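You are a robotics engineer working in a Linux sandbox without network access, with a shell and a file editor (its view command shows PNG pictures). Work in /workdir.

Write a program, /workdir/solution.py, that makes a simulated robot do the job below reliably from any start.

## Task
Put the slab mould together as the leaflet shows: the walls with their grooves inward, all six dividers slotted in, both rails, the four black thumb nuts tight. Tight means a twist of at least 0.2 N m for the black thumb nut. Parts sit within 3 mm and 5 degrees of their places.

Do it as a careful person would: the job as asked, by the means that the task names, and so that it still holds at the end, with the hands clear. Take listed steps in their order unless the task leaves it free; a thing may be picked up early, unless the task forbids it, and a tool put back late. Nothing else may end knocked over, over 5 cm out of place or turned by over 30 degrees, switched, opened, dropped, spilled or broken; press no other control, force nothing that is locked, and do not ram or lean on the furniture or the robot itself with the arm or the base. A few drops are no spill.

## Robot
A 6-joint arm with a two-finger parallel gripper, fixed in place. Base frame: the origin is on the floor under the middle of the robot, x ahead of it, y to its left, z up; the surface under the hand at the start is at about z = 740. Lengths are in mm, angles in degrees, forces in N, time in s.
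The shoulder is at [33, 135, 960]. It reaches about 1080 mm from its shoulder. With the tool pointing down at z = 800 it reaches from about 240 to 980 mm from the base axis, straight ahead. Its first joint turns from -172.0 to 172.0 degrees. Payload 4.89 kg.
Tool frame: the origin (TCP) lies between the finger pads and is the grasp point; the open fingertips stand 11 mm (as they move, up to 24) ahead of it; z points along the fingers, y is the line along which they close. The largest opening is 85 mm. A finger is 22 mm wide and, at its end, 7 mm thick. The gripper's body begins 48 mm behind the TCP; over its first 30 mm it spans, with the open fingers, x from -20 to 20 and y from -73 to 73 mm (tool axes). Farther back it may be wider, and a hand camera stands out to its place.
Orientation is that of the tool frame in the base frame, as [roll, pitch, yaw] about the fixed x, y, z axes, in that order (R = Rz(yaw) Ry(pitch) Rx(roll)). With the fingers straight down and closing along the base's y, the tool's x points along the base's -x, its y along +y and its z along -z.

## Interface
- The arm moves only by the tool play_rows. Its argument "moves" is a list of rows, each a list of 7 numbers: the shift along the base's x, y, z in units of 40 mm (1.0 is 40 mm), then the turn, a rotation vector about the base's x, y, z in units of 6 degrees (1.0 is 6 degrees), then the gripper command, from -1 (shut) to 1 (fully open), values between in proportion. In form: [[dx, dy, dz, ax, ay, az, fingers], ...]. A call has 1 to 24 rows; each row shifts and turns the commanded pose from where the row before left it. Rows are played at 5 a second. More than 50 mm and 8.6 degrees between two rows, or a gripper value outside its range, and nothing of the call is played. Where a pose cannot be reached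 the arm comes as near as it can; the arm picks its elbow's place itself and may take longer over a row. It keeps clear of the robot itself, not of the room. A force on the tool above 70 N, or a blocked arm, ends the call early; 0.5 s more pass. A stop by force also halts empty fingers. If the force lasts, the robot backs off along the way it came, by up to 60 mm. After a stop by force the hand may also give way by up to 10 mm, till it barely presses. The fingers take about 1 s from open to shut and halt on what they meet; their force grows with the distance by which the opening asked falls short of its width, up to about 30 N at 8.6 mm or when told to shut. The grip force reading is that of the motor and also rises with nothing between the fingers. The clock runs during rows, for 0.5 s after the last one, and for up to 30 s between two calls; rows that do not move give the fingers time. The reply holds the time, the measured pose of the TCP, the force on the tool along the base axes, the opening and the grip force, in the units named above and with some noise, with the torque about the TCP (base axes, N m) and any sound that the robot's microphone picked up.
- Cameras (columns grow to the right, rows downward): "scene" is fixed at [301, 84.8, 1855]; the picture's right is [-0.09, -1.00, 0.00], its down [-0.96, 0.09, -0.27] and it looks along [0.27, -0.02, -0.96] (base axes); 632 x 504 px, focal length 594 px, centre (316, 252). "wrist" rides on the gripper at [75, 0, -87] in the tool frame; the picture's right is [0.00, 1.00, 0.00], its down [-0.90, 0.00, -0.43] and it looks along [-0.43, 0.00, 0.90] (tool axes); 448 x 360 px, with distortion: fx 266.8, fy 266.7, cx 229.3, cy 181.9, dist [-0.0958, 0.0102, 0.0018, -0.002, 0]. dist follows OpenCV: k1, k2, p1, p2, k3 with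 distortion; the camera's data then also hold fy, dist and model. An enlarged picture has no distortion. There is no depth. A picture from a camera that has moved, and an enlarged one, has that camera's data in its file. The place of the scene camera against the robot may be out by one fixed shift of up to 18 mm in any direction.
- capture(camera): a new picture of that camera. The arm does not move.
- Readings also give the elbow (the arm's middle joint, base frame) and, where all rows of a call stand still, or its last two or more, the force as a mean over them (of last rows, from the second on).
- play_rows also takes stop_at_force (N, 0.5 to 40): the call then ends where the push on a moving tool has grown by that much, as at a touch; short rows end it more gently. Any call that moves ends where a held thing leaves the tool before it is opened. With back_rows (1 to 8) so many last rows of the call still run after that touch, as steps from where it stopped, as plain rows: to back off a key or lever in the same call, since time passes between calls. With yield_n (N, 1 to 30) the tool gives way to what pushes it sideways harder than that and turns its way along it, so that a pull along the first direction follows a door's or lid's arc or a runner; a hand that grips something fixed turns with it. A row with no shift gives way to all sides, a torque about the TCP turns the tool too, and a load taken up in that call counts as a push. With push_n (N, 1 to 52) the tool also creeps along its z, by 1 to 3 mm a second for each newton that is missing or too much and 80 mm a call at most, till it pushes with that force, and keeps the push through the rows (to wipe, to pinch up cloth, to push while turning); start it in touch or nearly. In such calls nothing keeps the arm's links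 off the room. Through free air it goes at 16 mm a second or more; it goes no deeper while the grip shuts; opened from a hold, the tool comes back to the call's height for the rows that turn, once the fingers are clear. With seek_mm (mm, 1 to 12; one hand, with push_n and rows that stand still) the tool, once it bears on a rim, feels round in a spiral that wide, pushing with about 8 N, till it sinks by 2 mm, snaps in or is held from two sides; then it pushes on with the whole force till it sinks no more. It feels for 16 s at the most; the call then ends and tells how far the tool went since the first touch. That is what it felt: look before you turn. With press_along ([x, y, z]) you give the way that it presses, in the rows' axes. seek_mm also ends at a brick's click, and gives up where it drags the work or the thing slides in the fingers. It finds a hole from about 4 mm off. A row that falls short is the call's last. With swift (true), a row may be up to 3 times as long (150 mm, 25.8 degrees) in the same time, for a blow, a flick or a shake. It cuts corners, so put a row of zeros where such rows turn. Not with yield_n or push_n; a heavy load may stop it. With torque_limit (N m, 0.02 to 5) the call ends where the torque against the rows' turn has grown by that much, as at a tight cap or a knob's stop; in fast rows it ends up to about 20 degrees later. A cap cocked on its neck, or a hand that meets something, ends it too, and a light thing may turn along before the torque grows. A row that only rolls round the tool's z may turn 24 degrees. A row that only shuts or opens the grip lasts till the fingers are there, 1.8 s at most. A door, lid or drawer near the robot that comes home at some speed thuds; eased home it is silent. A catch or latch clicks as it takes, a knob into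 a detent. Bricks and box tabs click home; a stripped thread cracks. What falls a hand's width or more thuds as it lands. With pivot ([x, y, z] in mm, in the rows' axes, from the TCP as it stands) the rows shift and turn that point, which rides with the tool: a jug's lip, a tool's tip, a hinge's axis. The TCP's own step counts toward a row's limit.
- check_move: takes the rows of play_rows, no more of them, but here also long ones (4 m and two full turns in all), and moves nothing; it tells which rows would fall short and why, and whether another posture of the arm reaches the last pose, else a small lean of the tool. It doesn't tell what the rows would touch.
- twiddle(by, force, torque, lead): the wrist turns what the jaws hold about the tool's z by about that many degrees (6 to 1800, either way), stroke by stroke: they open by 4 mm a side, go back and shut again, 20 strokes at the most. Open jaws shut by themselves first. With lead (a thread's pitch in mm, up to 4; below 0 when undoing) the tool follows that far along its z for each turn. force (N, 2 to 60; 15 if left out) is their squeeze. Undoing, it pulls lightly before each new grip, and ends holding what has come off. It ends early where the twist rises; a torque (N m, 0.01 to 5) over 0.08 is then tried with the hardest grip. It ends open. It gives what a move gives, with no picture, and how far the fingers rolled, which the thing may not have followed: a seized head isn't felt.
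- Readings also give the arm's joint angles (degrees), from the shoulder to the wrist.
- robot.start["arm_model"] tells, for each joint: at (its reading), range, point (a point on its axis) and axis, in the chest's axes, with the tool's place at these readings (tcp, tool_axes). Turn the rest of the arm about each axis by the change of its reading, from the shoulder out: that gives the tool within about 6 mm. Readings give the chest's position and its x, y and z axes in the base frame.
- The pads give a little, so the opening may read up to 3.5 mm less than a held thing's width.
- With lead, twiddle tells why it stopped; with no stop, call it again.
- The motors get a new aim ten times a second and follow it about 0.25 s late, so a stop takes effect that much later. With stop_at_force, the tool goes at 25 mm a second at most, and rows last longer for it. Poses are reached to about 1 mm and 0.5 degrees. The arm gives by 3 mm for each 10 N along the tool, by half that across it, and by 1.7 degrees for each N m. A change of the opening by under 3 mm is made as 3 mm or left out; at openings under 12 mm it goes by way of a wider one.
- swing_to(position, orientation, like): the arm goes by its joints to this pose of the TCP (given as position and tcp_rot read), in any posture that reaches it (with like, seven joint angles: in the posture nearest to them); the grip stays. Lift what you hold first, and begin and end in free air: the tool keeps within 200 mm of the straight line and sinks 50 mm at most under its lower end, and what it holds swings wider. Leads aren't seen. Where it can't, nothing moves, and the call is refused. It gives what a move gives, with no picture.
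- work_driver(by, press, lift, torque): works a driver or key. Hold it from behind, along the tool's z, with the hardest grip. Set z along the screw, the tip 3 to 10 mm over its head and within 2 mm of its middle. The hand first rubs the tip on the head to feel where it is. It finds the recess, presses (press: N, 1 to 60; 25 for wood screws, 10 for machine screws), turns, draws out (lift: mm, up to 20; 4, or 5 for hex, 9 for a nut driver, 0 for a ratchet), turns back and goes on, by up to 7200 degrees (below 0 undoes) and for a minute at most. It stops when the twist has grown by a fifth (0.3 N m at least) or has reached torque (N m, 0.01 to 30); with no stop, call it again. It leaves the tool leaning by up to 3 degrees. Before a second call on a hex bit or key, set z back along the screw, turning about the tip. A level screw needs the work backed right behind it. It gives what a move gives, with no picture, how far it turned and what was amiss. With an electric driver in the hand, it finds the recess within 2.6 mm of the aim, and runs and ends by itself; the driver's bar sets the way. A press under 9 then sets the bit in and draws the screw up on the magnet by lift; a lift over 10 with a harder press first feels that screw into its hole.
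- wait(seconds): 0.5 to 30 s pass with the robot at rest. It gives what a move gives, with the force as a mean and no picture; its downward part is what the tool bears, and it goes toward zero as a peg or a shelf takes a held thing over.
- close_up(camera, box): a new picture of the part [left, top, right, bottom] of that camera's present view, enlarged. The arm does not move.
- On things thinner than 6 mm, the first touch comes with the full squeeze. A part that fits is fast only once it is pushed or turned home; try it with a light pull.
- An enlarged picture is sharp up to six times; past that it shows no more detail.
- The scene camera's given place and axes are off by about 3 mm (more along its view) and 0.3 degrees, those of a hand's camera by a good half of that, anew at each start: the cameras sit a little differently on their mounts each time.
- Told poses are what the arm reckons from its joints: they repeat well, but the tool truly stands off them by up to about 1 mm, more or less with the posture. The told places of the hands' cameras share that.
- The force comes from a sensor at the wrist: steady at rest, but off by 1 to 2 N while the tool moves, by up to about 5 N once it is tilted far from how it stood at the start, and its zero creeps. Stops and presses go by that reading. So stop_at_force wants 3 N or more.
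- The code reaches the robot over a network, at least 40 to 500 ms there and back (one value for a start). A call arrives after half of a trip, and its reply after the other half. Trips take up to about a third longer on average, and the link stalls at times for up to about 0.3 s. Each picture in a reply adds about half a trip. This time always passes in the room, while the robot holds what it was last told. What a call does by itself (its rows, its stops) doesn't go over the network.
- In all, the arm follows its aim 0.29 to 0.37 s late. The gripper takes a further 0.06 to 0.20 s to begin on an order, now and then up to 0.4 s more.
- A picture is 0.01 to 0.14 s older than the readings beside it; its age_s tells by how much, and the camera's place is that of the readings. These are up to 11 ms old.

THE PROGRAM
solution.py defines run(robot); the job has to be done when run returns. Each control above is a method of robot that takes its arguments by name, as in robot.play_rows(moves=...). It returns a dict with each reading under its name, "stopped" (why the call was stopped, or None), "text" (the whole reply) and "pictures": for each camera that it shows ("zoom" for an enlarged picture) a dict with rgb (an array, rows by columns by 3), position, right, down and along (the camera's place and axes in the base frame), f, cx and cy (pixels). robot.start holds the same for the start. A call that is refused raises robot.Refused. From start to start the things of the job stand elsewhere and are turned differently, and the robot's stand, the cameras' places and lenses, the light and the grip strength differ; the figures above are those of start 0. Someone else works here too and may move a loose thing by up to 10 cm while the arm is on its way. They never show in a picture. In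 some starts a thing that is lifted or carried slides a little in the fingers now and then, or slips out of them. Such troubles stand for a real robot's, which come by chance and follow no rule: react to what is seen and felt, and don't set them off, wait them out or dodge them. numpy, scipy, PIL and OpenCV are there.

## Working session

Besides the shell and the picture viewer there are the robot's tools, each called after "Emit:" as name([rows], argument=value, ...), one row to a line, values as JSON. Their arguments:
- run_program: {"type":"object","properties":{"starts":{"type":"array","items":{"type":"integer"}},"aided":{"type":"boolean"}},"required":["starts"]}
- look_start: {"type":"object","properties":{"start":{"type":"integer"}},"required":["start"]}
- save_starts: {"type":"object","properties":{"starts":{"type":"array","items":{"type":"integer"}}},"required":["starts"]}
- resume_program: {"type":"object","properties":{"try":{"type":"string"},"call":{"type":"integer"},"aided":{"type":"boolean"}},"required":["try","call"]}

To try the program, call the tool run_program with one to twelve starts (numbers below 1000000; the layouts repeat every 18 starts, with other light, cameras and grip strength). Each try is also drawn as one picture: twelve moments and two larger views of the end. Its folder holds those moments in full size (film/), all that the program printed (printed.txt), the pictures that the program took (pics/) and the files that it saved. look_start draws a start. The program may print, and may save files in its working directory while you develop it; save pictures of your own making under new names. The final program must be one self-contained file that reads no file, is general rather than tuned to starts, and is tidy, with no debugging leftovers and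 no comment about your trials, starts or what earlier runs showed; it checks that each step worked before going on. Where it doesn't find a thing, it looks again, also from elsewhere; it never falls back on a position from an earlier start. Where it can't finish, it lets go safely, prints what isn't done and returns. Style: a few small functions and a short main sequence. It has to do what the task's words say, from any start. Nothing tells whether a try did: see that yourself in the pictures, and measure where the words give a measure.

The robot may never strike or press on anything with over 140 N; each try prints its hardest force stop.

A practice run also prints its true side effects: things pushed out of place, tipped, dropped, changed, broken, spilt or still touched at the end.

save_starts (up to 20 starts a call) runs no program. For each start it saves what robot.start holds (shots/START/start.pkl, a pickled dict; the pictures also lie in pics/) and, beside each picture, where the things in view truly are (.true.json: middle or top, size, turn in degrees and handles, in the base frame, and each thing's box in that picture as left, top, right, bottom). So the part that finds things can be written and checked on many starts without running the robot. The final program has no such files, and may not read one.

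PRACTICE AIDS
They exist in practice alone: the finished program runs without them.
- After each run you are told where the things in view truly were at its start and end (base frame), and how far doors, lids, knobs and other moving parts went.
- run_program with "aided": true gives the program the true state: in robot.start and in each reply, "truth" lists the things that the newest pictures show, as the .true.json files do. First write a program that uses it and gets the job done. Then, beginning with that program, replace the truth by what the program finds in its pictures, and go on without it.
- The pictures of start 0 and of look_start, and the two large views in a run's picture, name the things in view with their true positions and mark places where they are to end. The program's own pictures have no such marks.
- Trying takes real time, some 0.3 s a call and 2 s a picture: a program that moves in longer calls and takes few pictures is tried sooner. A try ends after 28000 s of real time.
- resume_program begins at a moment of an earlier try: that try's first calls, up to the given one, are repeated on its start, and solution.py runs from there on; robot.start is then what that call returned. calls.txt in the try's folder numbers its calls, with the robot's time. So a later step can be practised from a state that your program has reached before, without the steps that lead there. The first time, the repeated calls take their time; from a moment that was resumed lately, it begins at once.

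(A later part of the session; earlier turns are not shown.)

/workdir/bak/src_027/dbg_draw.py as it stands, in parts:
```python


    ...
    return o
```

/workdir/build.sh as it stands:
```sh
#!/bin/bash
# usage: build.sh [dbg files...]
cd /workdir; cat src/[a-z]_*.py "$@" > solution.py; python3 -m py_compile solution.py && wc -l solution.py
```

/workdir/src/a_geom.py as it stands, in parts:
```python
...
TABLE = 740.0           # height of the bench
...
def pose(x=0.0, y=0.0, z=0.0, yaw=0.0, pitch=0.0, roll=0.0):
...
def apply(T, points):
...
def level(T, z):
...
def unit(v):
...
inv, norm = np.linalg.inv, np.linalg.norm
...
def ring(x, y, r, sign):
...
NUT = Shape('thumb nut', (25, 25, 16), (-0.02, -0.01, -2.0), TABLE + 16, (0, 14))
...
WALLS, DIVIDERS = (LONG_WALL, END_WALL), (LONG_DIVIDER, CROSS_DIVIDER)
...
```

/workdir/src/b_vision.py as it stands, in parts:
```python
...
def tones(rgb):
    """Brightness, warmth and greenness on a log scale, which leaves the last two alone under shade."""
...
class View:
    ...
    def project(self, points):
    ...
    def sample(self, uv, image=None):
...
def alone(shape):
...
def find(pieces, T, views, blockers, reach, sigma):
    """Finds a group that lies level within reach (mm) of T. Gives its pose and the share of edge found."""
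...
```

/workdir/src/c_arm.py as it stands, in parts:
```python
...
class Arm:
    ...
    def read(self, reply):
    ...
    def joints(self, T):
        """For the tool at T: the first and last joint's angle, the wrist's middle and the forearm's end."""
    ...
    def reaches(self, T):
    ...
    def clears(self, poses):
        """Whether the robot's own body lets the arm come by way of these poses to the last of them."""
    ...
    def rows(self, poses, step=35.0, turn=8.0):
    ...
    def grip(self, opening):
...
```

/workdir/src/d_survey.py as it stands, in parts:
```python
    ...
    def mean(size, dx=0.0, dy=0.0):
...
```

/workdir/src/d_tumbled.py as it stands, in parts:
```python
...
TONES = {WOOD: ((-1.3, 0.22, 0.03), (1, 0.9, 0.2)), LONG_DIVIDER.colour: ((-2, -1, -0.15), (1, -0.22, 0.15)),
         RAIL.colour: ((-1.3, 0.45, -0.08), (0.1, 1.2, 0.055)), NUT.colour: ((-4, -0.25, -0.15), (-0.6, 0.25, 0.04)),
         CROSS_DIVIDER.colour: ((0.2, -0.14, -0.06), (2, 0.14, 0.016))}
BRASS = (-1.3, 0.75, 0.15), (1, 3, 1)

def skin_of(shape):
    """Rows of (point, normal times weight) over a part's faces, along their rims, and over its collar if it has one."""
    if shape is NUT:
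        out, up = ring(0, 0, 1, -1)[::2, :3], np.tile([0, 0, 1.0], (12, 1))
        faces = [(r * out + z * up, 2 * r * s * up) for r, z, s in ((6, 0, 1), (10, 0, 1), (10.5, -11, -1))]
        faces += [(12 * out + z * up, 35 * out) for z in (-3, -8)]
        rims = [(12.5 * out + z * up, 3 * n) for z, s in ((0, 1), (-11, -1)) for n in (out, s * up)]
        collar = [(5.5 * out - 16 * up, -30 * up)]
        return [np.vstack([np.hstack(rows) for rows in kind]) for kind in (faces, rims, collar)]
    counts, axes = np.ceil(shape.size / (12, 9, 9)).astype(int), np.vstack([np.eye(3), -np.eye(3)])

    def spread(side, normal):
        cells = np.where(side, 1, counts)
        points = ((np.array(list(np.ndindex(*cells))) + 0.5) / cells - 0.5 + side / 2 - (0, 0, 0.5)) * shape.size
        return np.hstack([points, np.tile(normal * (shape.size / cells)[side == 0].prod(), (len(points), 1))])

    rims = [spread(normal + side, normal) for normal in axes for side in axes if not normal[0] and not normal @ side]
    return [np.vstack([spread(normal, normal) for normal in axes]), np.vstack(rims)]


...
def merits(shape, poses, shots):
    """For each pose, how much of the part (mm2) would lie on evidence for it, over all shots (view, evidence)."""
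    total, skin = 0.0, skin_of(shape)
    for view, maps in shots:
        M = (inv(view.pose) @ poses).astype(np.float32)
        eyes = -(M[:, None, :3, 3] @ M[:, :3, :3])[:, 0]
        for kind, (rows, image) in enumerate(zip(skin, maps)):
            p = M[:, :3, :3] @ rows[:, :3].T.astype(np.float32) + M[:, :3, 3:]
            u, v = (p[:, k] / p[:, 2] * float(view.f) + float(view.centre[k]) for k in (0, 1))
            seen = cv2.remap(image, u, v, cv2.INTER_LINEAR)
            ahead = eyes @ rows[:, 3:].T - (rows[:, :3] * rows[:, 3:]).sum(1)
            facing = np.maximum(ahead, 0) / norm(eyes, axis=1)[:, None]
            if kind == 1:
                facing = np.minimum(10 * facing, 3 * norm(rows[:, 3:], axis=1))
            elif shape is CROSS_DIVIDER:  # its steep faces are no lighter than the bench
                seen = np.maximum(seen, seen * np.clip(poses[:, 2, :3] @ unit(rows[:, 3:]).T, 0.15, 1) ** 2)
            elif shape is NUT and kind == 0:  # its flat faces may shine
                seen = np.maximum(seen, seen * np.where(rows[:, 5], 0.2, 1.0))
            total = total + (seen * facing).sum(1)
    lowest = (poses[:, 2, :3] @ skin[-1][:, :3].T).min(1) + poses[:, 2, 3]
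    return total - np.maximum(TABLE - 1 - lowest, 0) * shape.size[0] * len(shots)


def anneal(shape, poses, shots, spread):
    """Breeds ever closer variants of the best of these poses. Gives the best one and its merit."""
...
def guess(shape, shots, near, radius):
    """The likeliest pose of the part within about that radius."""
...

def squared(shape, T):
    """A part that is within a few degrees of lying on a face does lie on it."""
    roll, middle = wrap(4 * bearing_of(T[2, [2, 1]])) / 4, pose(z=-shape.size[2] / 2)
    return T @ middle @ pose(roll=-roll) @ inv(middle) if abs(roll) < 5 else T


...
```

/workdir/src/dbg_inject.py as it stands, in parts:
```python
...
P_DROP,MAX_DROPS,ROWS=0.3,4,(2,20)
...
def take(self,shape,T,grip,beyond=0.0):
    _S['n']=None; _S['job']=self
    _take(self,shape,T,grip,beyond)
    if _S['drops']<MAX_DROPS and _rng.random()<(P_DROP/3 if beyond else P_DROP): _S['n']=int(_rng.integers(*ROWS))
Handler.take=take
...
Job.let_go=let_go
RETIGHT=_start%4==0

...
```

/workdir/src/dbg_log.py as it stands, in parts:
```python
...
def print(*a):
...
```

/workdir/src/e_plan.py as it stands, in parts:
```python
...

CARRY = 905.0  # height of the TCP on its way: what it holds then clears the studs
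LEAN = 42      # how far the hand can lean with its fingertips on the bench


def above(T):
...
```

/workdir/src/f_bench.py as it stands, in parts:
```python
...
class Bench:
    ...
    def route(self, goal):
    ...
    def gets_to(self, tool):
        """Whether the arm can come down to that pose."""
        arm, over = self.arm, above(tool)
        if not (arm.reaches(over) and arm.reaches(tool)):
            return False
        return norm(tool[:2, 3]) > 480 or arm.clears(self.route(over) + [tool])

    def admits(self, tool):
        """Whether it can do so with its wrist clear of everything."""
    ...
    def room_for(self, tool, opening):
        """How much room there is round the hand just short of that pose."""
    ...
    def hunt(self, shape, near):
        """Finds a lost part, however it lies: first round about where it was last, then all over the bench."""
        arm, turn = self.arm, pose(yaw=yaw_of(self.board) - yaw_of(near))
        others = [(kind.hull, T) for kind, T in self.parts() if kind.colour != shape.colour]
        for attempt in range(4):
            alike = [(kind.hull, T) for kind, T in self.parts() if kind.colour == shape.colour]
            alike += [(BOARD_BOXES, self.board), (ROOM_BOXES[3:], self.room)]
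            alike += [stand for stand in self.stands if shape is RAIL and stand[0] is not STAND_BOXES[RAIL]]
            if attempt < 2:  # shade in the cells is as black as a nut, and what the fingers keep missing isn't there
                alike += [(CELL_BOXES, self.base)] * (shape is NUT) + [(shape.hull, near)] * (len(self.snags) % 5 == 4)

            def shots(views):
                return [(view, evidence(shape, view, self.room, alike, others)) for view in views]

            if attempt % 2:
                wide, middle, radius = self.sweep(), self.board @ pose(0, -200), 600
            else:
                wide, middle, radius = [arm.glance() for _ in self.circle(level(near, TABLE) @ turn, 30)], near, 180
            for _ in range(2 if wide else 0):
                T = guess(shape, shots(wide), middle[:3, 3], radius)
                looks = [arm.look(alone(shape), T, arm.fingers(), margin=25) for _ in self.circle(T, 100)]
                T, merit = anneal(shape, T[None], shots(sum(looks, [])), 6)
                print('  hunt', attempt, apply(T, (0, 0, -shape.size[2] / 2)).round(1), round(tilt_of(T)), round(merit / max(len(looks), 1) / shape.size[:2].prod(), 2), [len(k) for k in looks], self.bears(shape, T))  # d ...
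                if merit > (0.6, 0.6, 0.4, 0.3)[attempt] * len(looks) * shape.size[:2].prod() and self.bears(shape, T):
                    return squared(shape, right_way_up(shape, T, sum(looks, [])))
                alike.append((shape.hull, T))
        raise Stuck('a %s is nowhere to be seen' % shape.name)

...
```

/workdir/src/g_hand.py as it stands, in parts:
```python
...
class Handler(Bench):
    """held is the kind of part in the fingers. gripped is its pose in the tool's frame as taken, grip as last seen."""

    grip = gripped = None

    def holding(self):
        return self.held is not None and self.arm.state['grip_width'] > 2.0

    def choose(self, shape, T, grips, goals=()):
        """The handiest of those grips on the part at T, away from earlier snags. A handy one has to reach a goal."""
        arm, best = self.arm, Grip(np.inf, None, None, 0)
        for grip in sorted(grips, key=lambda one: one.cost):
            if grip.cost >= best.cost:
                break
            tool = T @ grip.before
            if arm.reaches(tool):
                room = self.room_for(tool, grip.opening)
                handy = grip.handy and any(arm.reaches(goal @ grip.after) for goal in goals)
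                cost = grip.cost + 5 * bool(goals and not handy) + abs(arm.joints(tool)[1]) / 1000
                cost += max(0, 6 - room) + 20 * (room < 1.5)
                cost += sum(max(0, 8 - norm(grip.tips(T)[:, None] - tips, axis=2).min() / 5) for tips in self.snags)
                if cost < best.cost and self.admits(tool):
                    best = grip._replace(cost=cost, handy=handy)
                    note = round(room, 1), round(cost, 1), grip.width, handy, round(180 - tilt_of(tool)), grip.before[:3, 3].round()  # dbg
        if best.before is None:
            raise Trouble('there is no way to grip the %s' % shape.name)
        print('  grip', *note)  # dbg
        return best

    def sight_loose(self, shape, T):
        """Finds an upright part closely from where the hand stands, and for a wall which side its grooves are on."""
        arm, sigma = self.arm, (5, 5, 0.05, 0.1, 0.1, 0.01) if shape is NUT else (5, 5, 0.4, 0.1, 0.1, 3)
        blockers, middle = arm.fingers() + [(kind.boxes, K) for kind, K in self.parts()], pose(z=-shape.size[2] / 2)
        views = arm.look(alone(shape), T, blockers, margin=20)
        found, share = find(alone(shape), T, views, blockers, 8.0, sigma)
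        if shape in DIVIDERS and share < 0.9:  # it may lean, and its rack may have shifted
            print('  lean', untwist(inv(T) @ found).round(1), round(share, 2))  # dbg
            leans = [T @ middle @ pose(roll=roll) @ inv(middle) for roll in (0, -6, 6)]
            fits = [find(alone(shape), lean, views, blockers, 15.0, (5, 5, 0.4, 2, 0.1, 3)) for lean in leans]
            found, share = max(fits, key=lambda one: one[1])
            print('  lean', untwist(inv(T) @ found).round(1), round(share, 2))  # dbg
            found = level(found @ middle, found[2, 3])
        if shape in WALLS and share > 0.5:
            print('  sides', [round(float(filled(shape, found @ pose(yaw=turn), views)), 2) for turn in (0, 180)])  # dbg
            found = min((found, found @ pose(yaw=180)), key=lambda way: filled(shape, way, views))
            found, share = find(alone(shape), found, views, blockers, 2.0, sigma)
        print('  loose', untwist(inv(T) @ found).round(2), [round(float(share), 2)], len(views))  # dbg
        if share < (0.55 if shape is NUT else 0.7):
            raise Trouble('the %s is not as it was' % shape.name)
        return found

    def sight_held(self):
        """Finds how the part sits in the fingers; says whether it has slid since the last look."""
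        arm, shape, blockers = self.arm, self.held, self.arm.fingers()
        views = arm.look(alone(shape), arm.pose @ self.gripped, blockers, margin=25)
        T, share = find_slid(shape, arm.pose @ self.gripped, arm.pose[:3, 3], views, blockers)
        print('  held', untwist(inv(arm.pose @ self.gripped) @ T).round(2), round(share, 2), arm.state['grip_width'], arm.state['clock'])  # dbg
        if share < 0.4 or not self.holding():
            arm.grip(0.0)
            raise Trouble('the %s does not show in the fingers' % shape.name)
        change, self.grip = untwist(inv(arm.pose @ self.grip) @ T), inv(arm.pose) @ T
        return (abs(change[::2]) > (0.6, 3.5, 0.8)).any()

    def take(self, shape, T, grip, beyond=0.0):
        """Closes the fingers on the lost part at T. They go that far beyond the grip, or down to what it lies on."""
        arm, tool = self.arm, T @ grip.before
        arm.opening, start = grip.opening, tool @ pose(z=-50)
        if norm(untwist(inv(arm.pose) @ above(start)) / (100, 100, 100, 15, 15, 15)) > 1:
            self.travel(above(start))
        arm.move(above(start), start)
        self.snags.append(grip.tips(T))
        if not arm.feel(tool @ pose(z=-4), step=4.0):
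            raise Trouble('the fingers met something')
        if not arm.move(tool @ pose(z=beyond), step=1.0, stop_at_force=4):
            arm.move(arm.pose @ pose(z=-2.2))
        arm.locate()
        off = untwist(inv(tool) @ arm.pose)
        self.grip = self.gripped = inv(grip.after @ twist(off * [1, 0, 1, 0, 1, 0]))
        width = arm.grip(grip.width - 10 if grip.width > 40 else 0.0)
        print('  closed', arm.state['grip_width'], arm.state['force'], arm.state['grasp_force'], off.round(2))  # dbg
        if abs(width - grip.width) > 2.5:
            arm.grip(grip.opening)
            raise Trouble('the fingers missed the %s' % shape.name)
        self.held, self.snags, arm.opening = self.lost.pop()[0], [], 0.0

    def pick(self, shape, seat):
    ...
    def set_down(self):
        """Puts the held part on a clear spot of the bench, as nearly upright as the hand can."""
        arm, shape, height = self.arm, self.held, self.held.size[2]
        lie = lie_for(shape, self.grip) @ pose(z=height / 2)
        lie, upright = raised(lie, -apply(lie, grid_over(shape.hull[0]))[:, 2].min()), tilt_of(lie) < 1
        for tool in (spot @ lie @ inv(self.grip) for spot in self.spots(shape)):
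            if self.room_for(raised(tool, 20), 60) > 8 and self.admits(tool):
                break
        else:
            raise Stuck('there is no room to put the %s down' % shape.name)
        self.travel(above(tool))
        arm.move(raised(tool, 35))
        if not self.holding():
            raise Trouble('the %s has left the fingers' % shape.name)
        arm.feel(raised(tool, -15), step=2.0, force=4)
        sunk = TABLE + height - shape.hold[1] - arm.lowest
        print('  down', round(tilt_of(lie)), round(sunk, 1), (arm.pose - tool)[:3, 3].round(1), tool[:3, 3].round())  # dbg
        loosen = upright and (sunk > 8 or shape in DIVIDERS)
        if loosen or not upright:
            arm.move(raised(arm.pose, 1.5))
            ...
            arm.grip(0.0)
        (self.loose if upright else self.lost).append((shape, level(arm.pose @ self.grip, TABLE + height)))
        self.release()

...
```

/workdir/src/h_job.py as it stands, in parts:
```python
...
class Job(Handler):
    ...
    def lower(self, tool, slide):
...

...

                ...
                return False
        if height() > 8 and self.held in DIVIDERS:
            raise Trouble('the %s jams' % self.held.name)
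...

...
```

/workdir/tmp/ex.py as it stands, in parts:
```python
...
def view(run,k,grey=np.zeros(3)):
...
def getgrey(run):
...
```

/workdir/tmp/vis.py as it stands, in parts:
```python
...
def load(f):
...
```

```bash
cd /workdir; cat > tmp/n5.py <<'E'
exec(open('/workdir/tmp/ex.py').read())
import pickle
N=pickle.load(open('tmp/nuts.pkl','rb'))
for o in N:
    if o['tilt']<20 or '173' in o['run']: continue
    out=[]
    for k in o['ks']:
        v=view(o['run'],k,o['grey']); c=v.project(o['p']); im=cv2.getRectSubPix(cv2.GaussianBlur(v.rgb,(0,0),0.7),(70,70),tuple(map(float,c)))
        t=(tones(im)-v.grey).reshape(-1,3); b=t[t[:,1]>0.45]
        if len(b)>30: out.append(b)
    if out:
        b=np.vstack(out); print(o['run'][5:],o['ks'][0],len(b),np.percentile(b,[10,50,90],axis=0).T.round(2).tolist())
E
python3 tmp/n5.py
```

```text
028_start148 815 131 [[-1.5, -1.05, -0.61], [0.52, 0.72, 1.06], [-0.0, 0.16, 0.27]]
032_start165 1022 2380 [[-1.82, -0.61, -0.17], [0.7, 1.15, 1.45], [0.13, 0.33, 0.42]]
032_start165 1046 2391 [[-1.94, -0.66, -0.19], [0.7, 1.16, 1.44], [0.13, 0.33, 0.42]]
032_start165 1081 145 [[-1.14, -0.89, -0.68], [0.48, 0.67, 1.0], [0.1, 0.16, 0.27]]
034_start194 935 1292 [[-1.8, -1.22, -0.96], [0.6, 1.19, 1.57], [0.11, 0.33, 0.49]]
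036_start165 1012 2332 [[-1.85, -0.59, -0.06], [0.68, 1.14, 1.41], [0.12, 0.33, 0.4]]
036_start165 1047 908 [[-1.18, -0.78, -0.04], [0.56, 0.94, 1.4], [0.13, 0.27, 0.42]]
036_start165 1098 911 [[-1.28, -0.8, -0.05], [0.56, 0.96, 1.42], [0.13, 0.28, 0.43]]
036_start165 1126 915 [[-1.34, -0.8, -0.08], [0.56, 0.96, 1.44], [0.13, 0.27, 0.45]]
036_start165 1226 2869 [[-1.67, -0.64, 0.2], [0.5, 0.99, 1.45], [0.08, 0.28, 0.41]]
036_start165 1260 875 [[-1.24, -0.81, -0.12], [0.57, 0.97, 1.41], [0.13, 0.27, 0.44]]
036_start165 1311 874 [[-1.25, -0.79, -0.11], [0.57, 0.96, 1.43], [0.13, 0.27, 0.44]]
036_start165 1339 851 [[-1.17, -0.78, -0.14], [0.56, 0.97, 1.41], [0.12, 0.28, 0.43]]
036_start165 1425 975 [[-1.32, -0.74, 0.13], [0.54, 0.93, 1.4], [0.12, 0.26, 0.44]]
036_start165 1505 973 [[-1.23, -0.74, 0.15], [0.54, 0.92, 1.39], [0.13, 0.26, 0.43]]
036_start165 1857 8667 [[-1.27, -0.63, -0.0], [0.5, 0.69, 1.34], [0.0, 0.08, 0.38]]
036_start165 2001 2335 [[-1.74, -0.5, 0.14], [0.66, 1.11, 1.41], [0.13, 0.33, 0.41]]
```

```bash
cd /workdir; cp -r src bak/src_036; python3 - <<'E'
import re
def sub(f,a,b):
    s=open(f).read(); assert s.count(a)==1,(f,a,s.count(a)); open(f,'w').write(s.replace(a,b))
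sub('src/d_tumbled.py',"collar = [(5.5 * out - 16 * up, -30 * up)]","collar = [(5.5 * out - 16 * up, -30 * up), (6.5 * out - 14 * up, 25 * (out - up))]")
sub('src/d_tumbled.py',"BRASS = (-1.3, 0.75, 0.15), (1, 3, 1)","BRASS = (-2.2, 0.7, 0.15), (1, 3, 1)")
sub('src/d_tumbled.py',"(-0.6, 0.25, 0.04))","(-0.5, 0.25, 0.04))")
sub('src/d_tumbled.py',"""# its flat faces may shine
                seen = np.maximum(seen, seen * np.where(rows[:, 5], 0.2, 1.0))""","""# it may shine
                seen = np.maximum(seen, 0.3 * seen)""")
sub('src/d_tumbled.py',"p[:, k] / p[:, 2] * float","p[:, k] / np.maximum(p[:, 2], 1) * float")
E
python3 tmp/n4.py | cut -c10-; grep -h twiddle runs/0[23]*/log.txt | sed 's/.*\] //; s/[0-9.]* [0-9]*$//; s/at about.*//' | sort | uniq -c; grep -A1 "^  grip 0\.[0-9]" runs/03*/log.txt | grep -v "^--" | cut -c6-110 | grep -v start173 | head -60
```

```text
136 716 old 747.8 1 0.92 | new 747.8 1 0.92 | flipped 66 0.85
140 666 old 747.9 5 0.81 | new 748.0 4 0.92 | flipped 4 0.92
142 886 old 747.5 5 0.83 | new 747.7 4 0.88 | flipped 4 0.88
148 815 old 750.0 36 0.89 | new 750.1 36 0.9 | flipped 26 0.82
149 1456 old 747.7 6 0.71 | new 747.7 4 0.9 | flipped 4 0.9
153 1262 old 747.5 1 0.75 | new 747.6 4 0.89 | flipped 2 0.89
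149 964 old 747.7 5 0.71 | new 747.6 4 0.91 | flipped 4 0.91
165 1022 old 749.9 178 1.17 | new 749.9 178 1.59 | flipped 0 0.53
165 1046 old 749.9 178 1.17 | new 749.9 178 1.59 | flipped 0 0.53
165 1081 old 750.3 41 0.39 | new 749.3 40 0.53 | flipped 24 0.46
194 808 old 747.5 5 0.87 | new 747.5 5 0.87 | flipped 6 0.87
194 935 old 751.8 91 0.73 | new 751.5 102 1.13 | flipped 73 0.68
194 971 old 747.3 2 0.89 | new 747.1 1 0.89 | flipped 3 0.89
165 903 old 748.0 6 0.75 | new 748.1 5 0.78 | flipped 5 0.78
165 1012 old 749.6 177 1.15 | new 750.1 179 1.57 | flipped 0 0.52
165 1047 old 746.5 74 0.48 | new 753.1 91 0.78 | flipped 33 0.51
165 1226 old 750.4 174 0.86 | new 750.8 177 1.23 | flipped 50 0.42
165 1339 old 752.7 89 0.58 | new 753.0 92 0.78 | flipped 37 0.5
165 1425 old 746.1 79 0.42 | new 754.0 92 0.75 | flipped 35 0.47
165 1857 old 817.2 29 0.41 | new 821.4 174 1.09 | flipped 28 0.48
165 2001 old 749.4 177 1.1 | new 749.7 178 1.54 | flipped 0 0.48
165 2038 old 747.9 5 0.74 | new 747.9 3 0.92 | flipped 2 0.92
172 1058 old 747.2 2 0.89 | new 747.3 1 0.89 | flipped 68 0.84
173 1383 old 772.8 41 0.49 | new 775.5 33 0.54 | flipped 44 0.52
176 907 old 747.7 5 0.83 | new 747.7 4 0.87 | flipped 5 0.87
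    398 None 
      7 it turns too hard, or the strokes slip, 
      4 the grip shut on nothing 
    182 the twist at the wrist rose to the torque asked for 
031_start146/log.txt:  grip 0.0 55.5 25.0 False 0 [-17.  -2.  -6.]
031_start146/log.txt-thumb nut: the fingers met something
031_start147/log.txt:  grip 0.0 26.1 4.0 True 0 [0. 0. 3.]
031_start147/log.txt-  closed 3.9 [-0.1, 0.1, 0.3] 20.8 [ 0.41  0.21 -0.87  0.29  0.27  0.44]
031_start147/log.txt:  grip 0.0 26.1 4.0 True 0 [0. 0. 3.]
031_start147/log.txt-  closed 3.9 [-0.1, -0.1, 0.6] 21.1 [-0.01 -1.02  0.65  0.24 -0.08  0.2 ]
031_start153/log.txt:  grip 0.0 25.4 44.0 False 1 [  0.  20. -22.]
031_start153/log.txt-cross divider: the fingers met something
031_start153/log.txt:  grip 0.0 31.8 44.0 False 1 [-47.  20. -22.]
031_start153/log.txt-cross divider: the fingers met something
031_start153/log.txt:  grip 0.0 31.8 44.0 False 1 [-47. -20. -22.]
031_start153/log.txt-cross divider: the fingers met something
031_start153/log.txt:  grip 0.0 33.4 44.0 False 1 [  0. -20. -22.]
031_start153/log.txt-cross divider: the fingers met something
031_start153/log.txt:  grip 0.0 37.4 44.0 False 1 [-62.  20. -22.]
031_start153/log.txt-cross divider: the fingers met something
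031_start153/log.txt:  grip 0.0 37.5 44.0 False 1 [ 62.  20. -22.]
031_start153/log.txt-cross divider: the fingers met something
031_start153/log.txt:  grip 0.0 41.2 44.0 False 1 [-31.  20. -22.]
031_start153/log.txt-cross divider: the fingers met something
031_start153/log.txt:  grip 0.0 41.3 44.0 False 1 [ 31.  20. -22.]
031_start153/log.txt-cross divider: the fingers met something
031_start153/log.txt:  grip 0.0 45.0 44.0 False 2 [  0. -20. -22.]
031_start153/log.txt-cross divider: the fingers met something
031_start153/log.txt:  grip 0.0 47.2 44.0 False 1 [-62.  20. -22.]
031_start153/log.txt-cross divider: the fingers met something
031_start153/log.txt:  grip 0.0 47.3 44.0 False 1 [ 62.  20. -22.]
031_start153/log.txt-cross divider: the fingers met something
031_start153/log.txt:  grip 0.0 51.6 44.0 False 1 [-16.  20. -22.]
031_start153/log.txt-cross divider: the fingers met something
031_start153/log.txt:  grip 0.0 52.8 44.0 False 0 [ 31.  20. -22.]
031_start153/log.txt-cross divider: the fingers met something
031_start153/log.txt:  grip 0.0 55.1 44.0 False 1 [-62.  20. -22.]
031_start153/log.txt-cross divider: the fingers met something
031_start153/log.txt:  grip 0.0 56.9 44.0 False 1 [ 62.  20. -22.]
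031_start153/log.txt-cross divider: the fingers met something
031_start153/log.txt:  grip 0.0 58.6 44.0 False 2 [ 16.  20. -22.]
031_start153/log.txt-cross divider: the fingers met something
031_start153/log.txt:  grip 0.0 59.6 44.0 False 1 [-31.  20. -22.]
031_start153/log.txt-cross divider: the fingers met something
031_start153/log.txt:  grip 0.0 64.8 44.0 False 2 [-62.  20. -22.]
031_start153/log.txt-cross divider: the fingers met something
031_start153/log.txt:  grip 0.0 64.9 44.0 False 1 [-62. -20. -22.]
031_start153/log.txt-cross divider: the fingers met something
031_start153/log.txt:  grip 0.0 66.3 44.0 False 2 [ 16. -20. -22.]
031_start153/log.txt-cross divider: the fingers met something
031_start153/log.txt:  grip 0.0 68.2 44.0 False 1 [-16. -20. -22.]
031_start153/log.txt-cross divider: the fingers met something
031_start153/log.txt:  grip 0.0 72.4 44.0 False 1 [ 47.  20. -22.]
031_start153/log.txt-cross divider: the fingers met something
031_start153/log.txt:  grip 0.0 67.0 44.0 False 2 [-62.  20. -22.]
031_start153/log.txt-cross divider: the fingers met something
031_start153/log.txt:  grip 0.0 75.1 44.0 False 2 [-31.  20. -22.]
031_start153/log.txt-cross divider: the fingers met something
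031_start153/log.txt:  grip 0.0 77.7 44.0 False 1 [-62. -20. -22.]
031_start153/log.txt-cross divider: the fingers met something
031_start153/log.txt:  grip 0.0 77.9 44.0 False 1 [  0. -20. -22.]
031_start153/log.txt-cross divider: the fingers met something
031_start153/log.txt:  grip 0.0 81.6 44.0 False 2 [ 62. -20. -22.]
031_start153/log.txt-cross divider: the fingers met something
```

View /workdir/tmp/a.png

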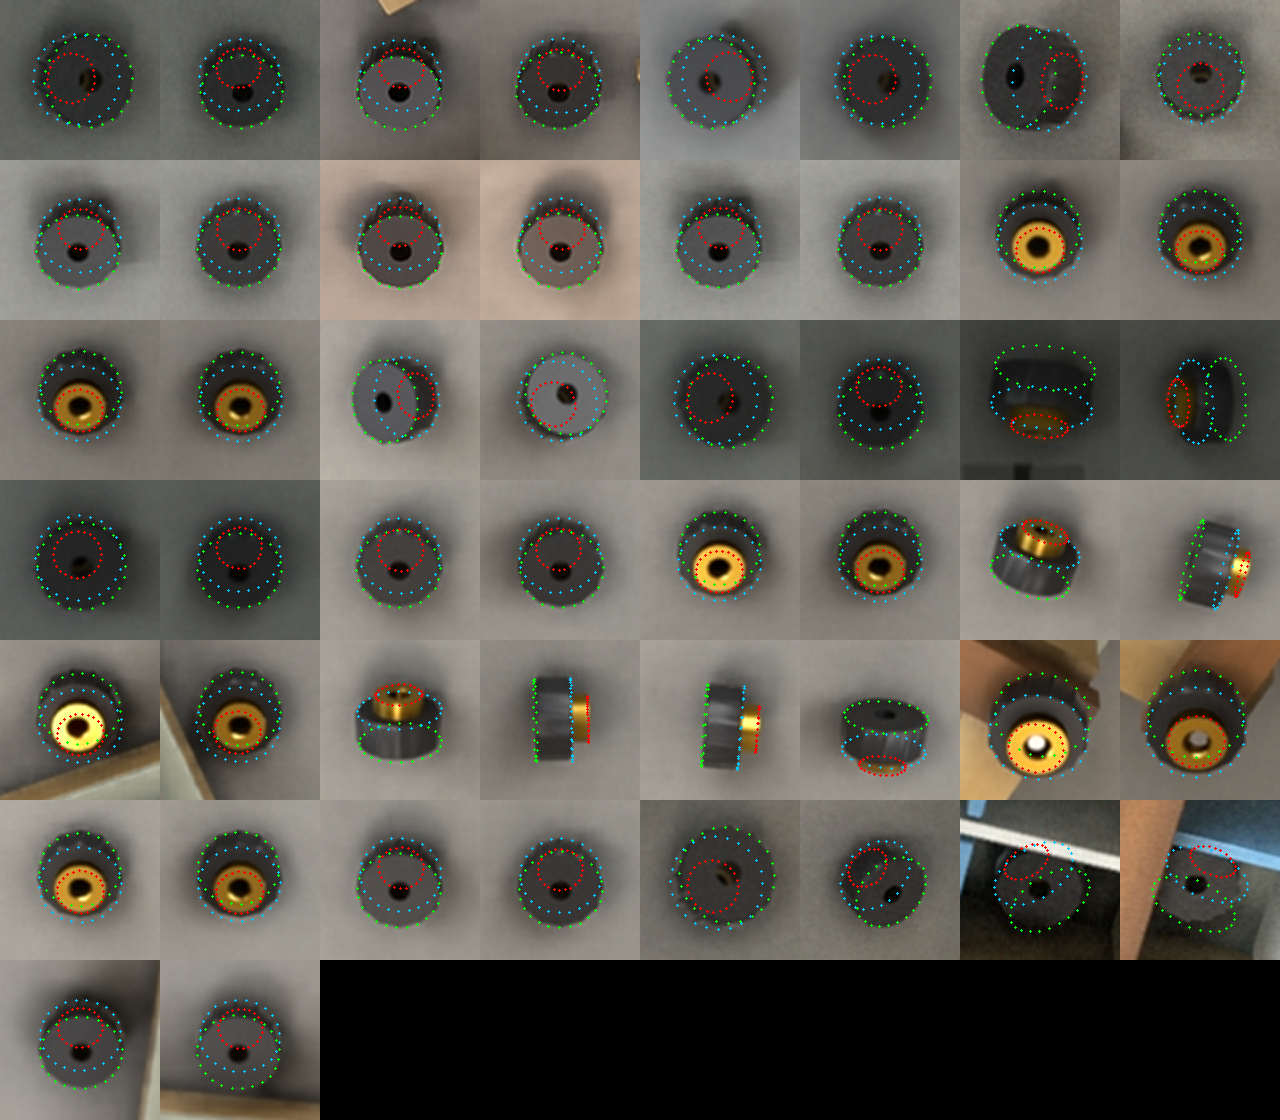

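```bash
cd /workdir; python3 - <<'E'
def sub(f,a,b):
    s=open(f).read(); assert s.count(a)==1,(f,a,s.count(a)); open(f,'w').write(s.replace(a,b))
sub('src/d_tumbled.py','''def squared(shape, T):''','''def collar_shows(T, views):
    """Whether there is brass where the top of a nut at T would be: then it is not the right way up."""
    points = apply(T, np.vstack([ring(0, 0, r, 1)[:, :3] for r in (6, 8, 10, 12)]))
    seen = [tones(view.sample(view.project(points)[None])[0]) - view.grey for view in views]
    return any((t > BRASS[0]).all(1).mean() > 0.05 for t in seen)


def squared(shape, T):''')
sub('src/f_bench.py','''                T, merit = anneal(shape, T[None], shots(sum(looks, [])), 6)
''','''                close = shots(sum(looks, []))
                T = guess(shape, close, T[:3, 3], 20) if shape is NUT and close else T
                T, merit = anneal(shape, T[None], close, 6)
''')
sub('src/f_bench.py','''        arm, over = self.arm, above(tool)
        if not (arm.reaches(over) and arm.reaches(tool)):
            return False
        return norm(tool[:2, 3]) > 480 or arm.clears(self.route(over) + [tool])
''','''        arm, overs = self.arm, (above(tool), above(tool @ pose(z=-APPROACH)))
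        if not all(map(arm.reaches, (tool, *overs))):
            return False
        far = min(norm(tool[:2, 3]), norm(arm.joints(overs[1])[2][:2])) > 480
        return far or all(arm.clears(self.route(overs[1]) + on) for on in ([], [tool]))
''')
sub('src/e_plan.py','''CARRY = 905.0  # height of the TCP on its way: what it holds then clears the studs
LEAN = 42      # how far the hand can lean with its fingertips on the bench
''','''CARRY = 905.0    # height of the TCP on its way: what it holds then clears the studs
APPROACH = 50.0  # the last stretch to a grip, which the hand goes by feel
LEAN = 42        # how far the hand can lean with its fingertips on the bench
''')
sub('src/g_hand.py','grip.opening, tool @ pose(z=-50)','grip.opening, tool @ pose(z=-APPROACH)')
sub('src/g_hand.py','''                if cost < best.cost and self.admits(tool):
''','''                if cost < best.cost and self.room_for(tool @ pose(z=-APPROACH), grip.opening) > 3 and self.admits(tool):
''')
sub('src/g_hand.py','''        if share < (0.55 if shape is NUT else 0.7):
''','''        if share < (0.55 if shape is NUT else 0.7) or shape is NUT and collar_shows(found, views):
''')
sub('src/g_hand.py','''        if share < 0.4 or not self.holding():
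            arm.grip(0.0)
''','''        self.unsure = share < 0.72 or collar_shows(T, views) if shape is NUT else share < 0.4
        if self.unsure or not self.holding():
            arm.grip(0.0)
''')
sub('src/g_hand.py','''    grip = gripped = None
''','''    grip, gripped, unsure = None, None, False
''')
sub('src/g_hand.py','''        self.held, self.snags, arm.opening = self.lost.pop()[0], [], 0.0
''','''        self.held, self.unsure, self.snags, arm.opening = self.lost.pop()[0], False, [], 0.0
''')
sub('src/g_hand.py','''        (self.loose if upright else self.lost).append((shape, level(arm.pose @ self.grip, TABLE + height)))
''','''        where = level(arm.pose @ self.grip, TABLE + height)
        (self.loose if upright and not self.unsure else self.lost).append((shape, where))
''')
sub('src/h_job.py',"self.held in DIVIDERS:","self.held in (*DIVIDERS, NUT):")
E
cat > tmp/n6.py <<'E'
exec(open('/workdir/tmp/ex.py').read())
import os
# brass share for the pictures of loose / held nuts: fit a nut wherever the hand's close picture was taken
def share(T,views):
    points = apply(T, np.vstack([ring(0, 0, r, 1)[:, :3] for r in (6, 8, 10, 12)]))
    return max((tones(v.sample(v.project(points)[None])[0]) - v.grey > BRASS[0]).all(1).mean() for v in views)
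for run in sys.argv[1:]:
    grey=getgrey(run); out=[]
    ks=sorted(int(x.split('/')[-1].split('_')[0]) for x in glob.glob(run+'/pics/*_zoom.json'))
    t0=float([l for l in open(run+'/log.txt') if l.startswith('step thumb')][0].split()[-1])
    ks=ks[int(len(ks)*0.4):]
    mount=None
    for k in ks:
        d=json.load(open('%s/pics/%03d_zoom.json'%(run,k)))
        if not(600<d['f']<760 and 900<d['position'][2]<1010): continue
        v=view(run,k,grey)
        ray=unit(v.pose[:3,:3]@np.r_[(v.size/2-v.centre)/v.f,1]); eye=v.pose[:3,3]
        if abs(v.pose[2,2]+0.9)>0.03: continue
        for name,z in (('L',756.),('H',eye[2]-87-10)):
            p=eye+ray*(z-4-eye[2])/ray[2]; T,s=find(alone(NUT),pose(p[0],p[1],z),[v],[],6.0,(5,5,0.05 if name=='L' else 1,.1,.1,.01))
            dark=(tones(v.sample(v.project(apply(T,ring(0,0,10,1)[:,:3]))[None])[0])-grey)[:,0]
            if s>0.5 and np.median(dark)<-0.2: out.append('%s%.2f:%.2f'%(name,s,share(T,[v])))
    print(run[5:],' '.join(out))
E
python3 tmp/n6.py runs/036_start{165,173,176,172} runs/034_start{182,194}
```

```text
036_start165 L0.94:0.00 H1.00:0.00 H1.00:0.00 L0.90:0.00 H1.00:0.00 H0.99:0.00 L0.93:0.00 L0.93:0.00 H1.00:0.00 H1.00:0.00 L0.90:0.00 L0.67:0.35 L0.65:0.35 L0.72:0.35 L0.96:0.00 L0.74:0.35 L0.75:0.35 L0.75:0.36 L0.75:0.35 L0.75:0.35 H0.51:0.22 L0.75:0.36 H0.83:0.38 L0.71:0.35 L0.68:0.35 L0.72:0.35 H0.51:0.21 L0.78:0.35 H0.51:0.22 L0.75:0.35 L0.93:0.00 H1.00:0.00 H0.99:0.00
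036_start173 L0.51:0.00 H0.54:0.00 H0.68:0.00 H0.53:0.00 H0.61:0.00 H0.72:0.00 H0.83:0.00 H0.54:0.00 H0.54:0.00 H0.60:0.00 H0.64:0.00 H0.51:0.00 H0.57:0.00 L0.51:0.00 H0.68:0.00 L0.60:0.00 H0.69:0.00 H0.54:0.00 H0.54:0.00 H0.71:0.20 H0.51:0.00 H0.61:0.20
036_start176 L0.57:0.00 H0.97:0.00 H0.53:0.00 H0.99:0.00 L0.78:0.00 H0.96:0.00 H1.00:0.00 L0.86:0.00 H0.90:0.00 H0.94:0.00 L0.89:0.00 H0.97:0.00 H0.54:0.00 H1.00:0.00
036_start172 L0.89:0.00 H0.99:0.00 H0.79:0.00 H1.00:0.00 L0.92:0.00 H0.96:0.00 H1.00:0.00 L0.86:0.00 H0.94:0.00 L0.65:0.00 H0.99:0.00 L0.82:0.00 L0.92:0.00 H0.97:0.00 L0.53:0.00 H1.00:0.00
034_start182 H0.60:0.00 L0.54:0.00 H0.57:0.00 H0.53:0.00 H0.54:0.00 H0.51:0.00 H0.54:0.00 L0.90:0.00 H0.97:0.00 H0.79:0.00 L0.62:0.00 H0.97:0.00 L0.92:0.00 H0.99:0.00 H0.62:0.00 L0.56:0.00 H0.97:0.00 L0.90:0.00 H0.96:0.00 H1.00:0.00 L0.97:0.00 L0.51:0.00 H0.94:0.00 L0.51:0.00 H0.99:0.00
034_start194 L0.81:0.00 H0.99:0.00 H0.71:0.00 H0.97:0.00 L0.85:0.00 L0.76:0.00 H1.00:0.00 H0.99:0.00 L0.83:0.00 H0.94:0.00 H0.96:0.00 L0.82:0.00 L0.88:0.00 H0.97:0.00 H0.60:0.00 H0.99:0.00
```

```bash
cd /workdir; cat src/dbg_off.py; for s in 168 170 172 177; do echo == $s; grep -A12 "OFF 12\|OFF 16" runs/036_start$s/log.txt | grep -v "^  \(grip\|loose\|closed\|held\|mould\|settle\|rim\|seek\|lower\|twiddle\|press\)" | cut -c1-330; done; cat tmp/chk.py; head -5 tmp/e033.txt; ls runs/036_start168
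```

```text
_complete=Job.complete
def complete(self,shape,seat,mate,slide):
    global print
    _complete(self,shape,seat,mate,slide); n=len(self.placed)
    tr=self.arm.robot.capture(camera='scene').get('truth',[]); b=[t for t in tr if t['name'].endswith('base')]
    line='OFF %d true base %s'%(n,(b[0]['centre'][:2],b[0]['yaw']) if b else None)
    if n in (2,4,6,10,12,16):
        keep,p0=(self.base,list(self.placed)),print; print=lambda *a:None
        try:
            self.free_hand(); self.inspect()
            nom=lambda s,T:min((q[1][:2,3] for q in SEATS if q[0] is s),key=lambda p:norm(p-T[:2,3]))
            line+=' seen %s '%self.base[:2,3].round(1)+' '.join('%s%s'%(s.name[0]+s.name.split()[1][0],(self.base[:2,:2]@np.mean([T[:2,3]-nom(k,T) for k,T in self.placed if k is s],0)).round(1)) for s in WALLS+DIVIDERS if any(k is s for k,_ in self.placed))
            line+=' worst %.1f'%max(norm(T[:2,3]-nom(k,T)) for k,T in self.placed if k is not NUT)
        except Trouble: pass
        print=p0; self.base,self.placed=keep
    print(' '+line)
Job.complete=complete
== 168
 OFF 12 true base ([606.0, -152.0], 93.0)
step thumb nut 1264.5
--
 OFF 16 true base ([604.0, -151.0], 93.0) seen [ 604.6 -152.1] lw[0.2 1.2] ew[0.2 2. ] ld[1.1 1.9] cd[1.3 2.2] worst 3.3
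The mould is together and its nuts are tight.
  again 0.0 2 the twist at the wrist rose to the torque asked for
  again 1.0 2 the twist at the wrist rose to the torque asked for
  again 0.0 2 the twist at the wrist rose to the torque asked for
  again 0.0 2 the twist at the wrist rose to the torque asked for
 
== 170
 OFF 12 true base ([418.0, -188.0], -6.0)
step thumb nut 1460.2
--
 OFF 16 true base ([417.0, -187.0], -6.0) seen [ 416.8 -187.3] lw[ 0.9 -0.1] ew[ 0.8 -1.7] ld[ 0.8 -1.7] cd[ 0.1 -2.1] worst 2.5
The mould is together and its nuts are tight.
== 172
 OFF 12 true base ([620.0, -68.0], -81.0)
step thumb nut 1540.9
--
 OFF 16 true base ([619.0, -67.0], -81.0) seen [619.3 -64.9] lw[-0.1 -1.5] ew[ 0.7 -2.5] ld[ 0.6 -1.2] cd[ 1.  -2.1] worst 2.9
The mould is together and its nuts are tight.
  again 0.0 2 the twist at the wrist rose to the torque asked for
  again 0.0 2 the twist at the wrist rose to the torque asked for
  again 0.0 2 the twist at the wrist rose to the torque asked for
  again 0.0 2 the twist at the wrist rose to the torque asked for
 
== 177
 OFF 12 true base ([514.0, -182.0], -179.0)
step thumb nut 1633.8
--
 OFF 16 true base ([512.0, -181.0], -179.0) seen [ 512. -182.] lw[ 0.1 -0.2] ew[ 0.2 -1. ] ld[-0.8 -1.3] cd[-0.1 -1.6] worst 2.1
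The mould is together and its nuts are tight.
import numpy as np,sys
S={'L':[(0,-91,0),(0,91,180)],'E':[(-116,0,-90),(116,0,90)],'D':[(0,-27,0),(0,27,0)],'C':[(x,0,90) for x in(-22,22,-66,66)],'R':[(-116,0,90),(116,0,90)],'N':[(a*116,b*93.5,0) for a in(1,-1) for b in(1,-1)]}
for line in open(sys.argv[1]):
    w=line.split(';'); name,*b=w[0].split(); bx,by,bt=map(float,b); P=[(k.split()[0],*map(float,k.split()[1:])) for k in w[1:]]
    best=None
    for dt in np.arange(-.5,.51,.1):  # turn is told in whole degrees
        a=np.radians(bt+dt); R=np.array([[np.cos(a),np.sin(a)],[-np.sin(a),np.cos(a)]]); out=[]
        for k,x,y,*t in P:
            p=R@(x-bx,y-by); s=min(S[k],key=lambda s:np.hypot(*(p-s[:2]))); e=0 if k=='N' else (t[0]-bt-s[2]+90)%180-90
            way=round(((t[0]-bt-s[2])%360)/180)%2 if k in 'LE' else None
            out.append((np.hypot(*(p-s[:2])),abs(e),k,way,s))
        c=sum(o[0]**2 for o in out)
        if best is None or c<best[0]: best=c,out
    o=best[1]; print(name,'parts',len({(k[2],k[4]) for k in o}),'max mm %.1f (%s)'%(max(o)[0],max(o)[2]),'max deg',max(k[1] for k in o),'wall facing',[k[2]+str(k[3]) for k in o if k[3] is not None])
182 438 -229 -98;L 529 -242 -98;E 421 -345 172;D 412 -227 -98;R 455 -114 -8;L 347 -216 82;E 456 -115 -8;D 466 -235 -98;R 422 -344 -8;C 442 -209 -8;C 436 -253 -8;C 449 -165 -8;C 429 -297 -8;N 547 -128;N 514 -358;N 329 -331
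183 479 -216 144;L 533 -143 -36;E 573 -285 -126;D 495 -195 -36;R 572 -285 54;L 425 -290 144;D 463 -239 -36;R 386 -148 54;C 496 -230 -126;C 461 -204 -126;C 532 -256 -126;C 426 -178 -127;N 628 -209;N 331 -223;N 441 -72;N 518 -360
185 648 -154 -174;L 639 -64 6;E 764 -144 -84;D 645 -128 5;R 763 -143 -85;L 657 -245 -174;E 533 -166 95;D 650 -182 5;R 533 -166 -84;C 581 -162 -84;C 626 -158 -84;C 669 -153 -84;C 713 -148 -84;N 773 -236;N 523 -73;N 542 -259
187 559 -195 3;L 563 -286 -177;E 442 -201 93;D 560 -223 3;R 675 -188 -87;L 554 -104 3;E 675 -189 -87;D 557 -169 3;R 443 -200 -87;C 492 -200 -87;C 625 -192 -87;C 536 -196 -87;C 580 -194 -87;N 448 -294;N 680 -282;N 671 -95
188 417 -186 -6;L 427 -96 -6;E 301 -173 84;D 415 -213 -6;R 302 -174 -96;L 407 -276 174;E 532 -199 -96;D 421 -159 -6;R 532 -198 -96;C 396 -184 -96;C 440 -189 -96;C 352 -179 -96;C 483 -194 -96;N 311 -81;N 522 -291;N 292 -267
calls.txt
film
film.png
fit001_longwall2_64.jpg
fit002_endwall1_66.jpg
fit003_rail8_68.jpg
fit004_rail9_67.jpg
log.txt
pics
printed.txt
solution.py
```

```bash
cd /workdir; python3 - <<'E'
f='src/dbg_inject.py'; s=open(f).read()
s=s.replace("    if _S['drops']<MAX_DROPS and _rng.random()<(P_DROP/3 if beyond else P_DROP): _S['n']=int(_rng.integers(*ROWS))","    P=P_DROP if _start%3==0 else 0.6*(shape is NUT)\n    if _S['drops']<MAX_DROPS and _rng.random()<(P/3 if beyond else P): _S['n']=int(_rng.integers(*ROWS))")
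s=s.replace("RETIGHT=_start%4==0","RETIGHT=False")
open(f,'w').write(s)
E
./build.sh src/dbg_draw.py src/dbg_log.py src/dbg_inject.py; python3 -c "import ast;ast.parse(open('solution.py').read())"
```

```text
1647 solution.py
```

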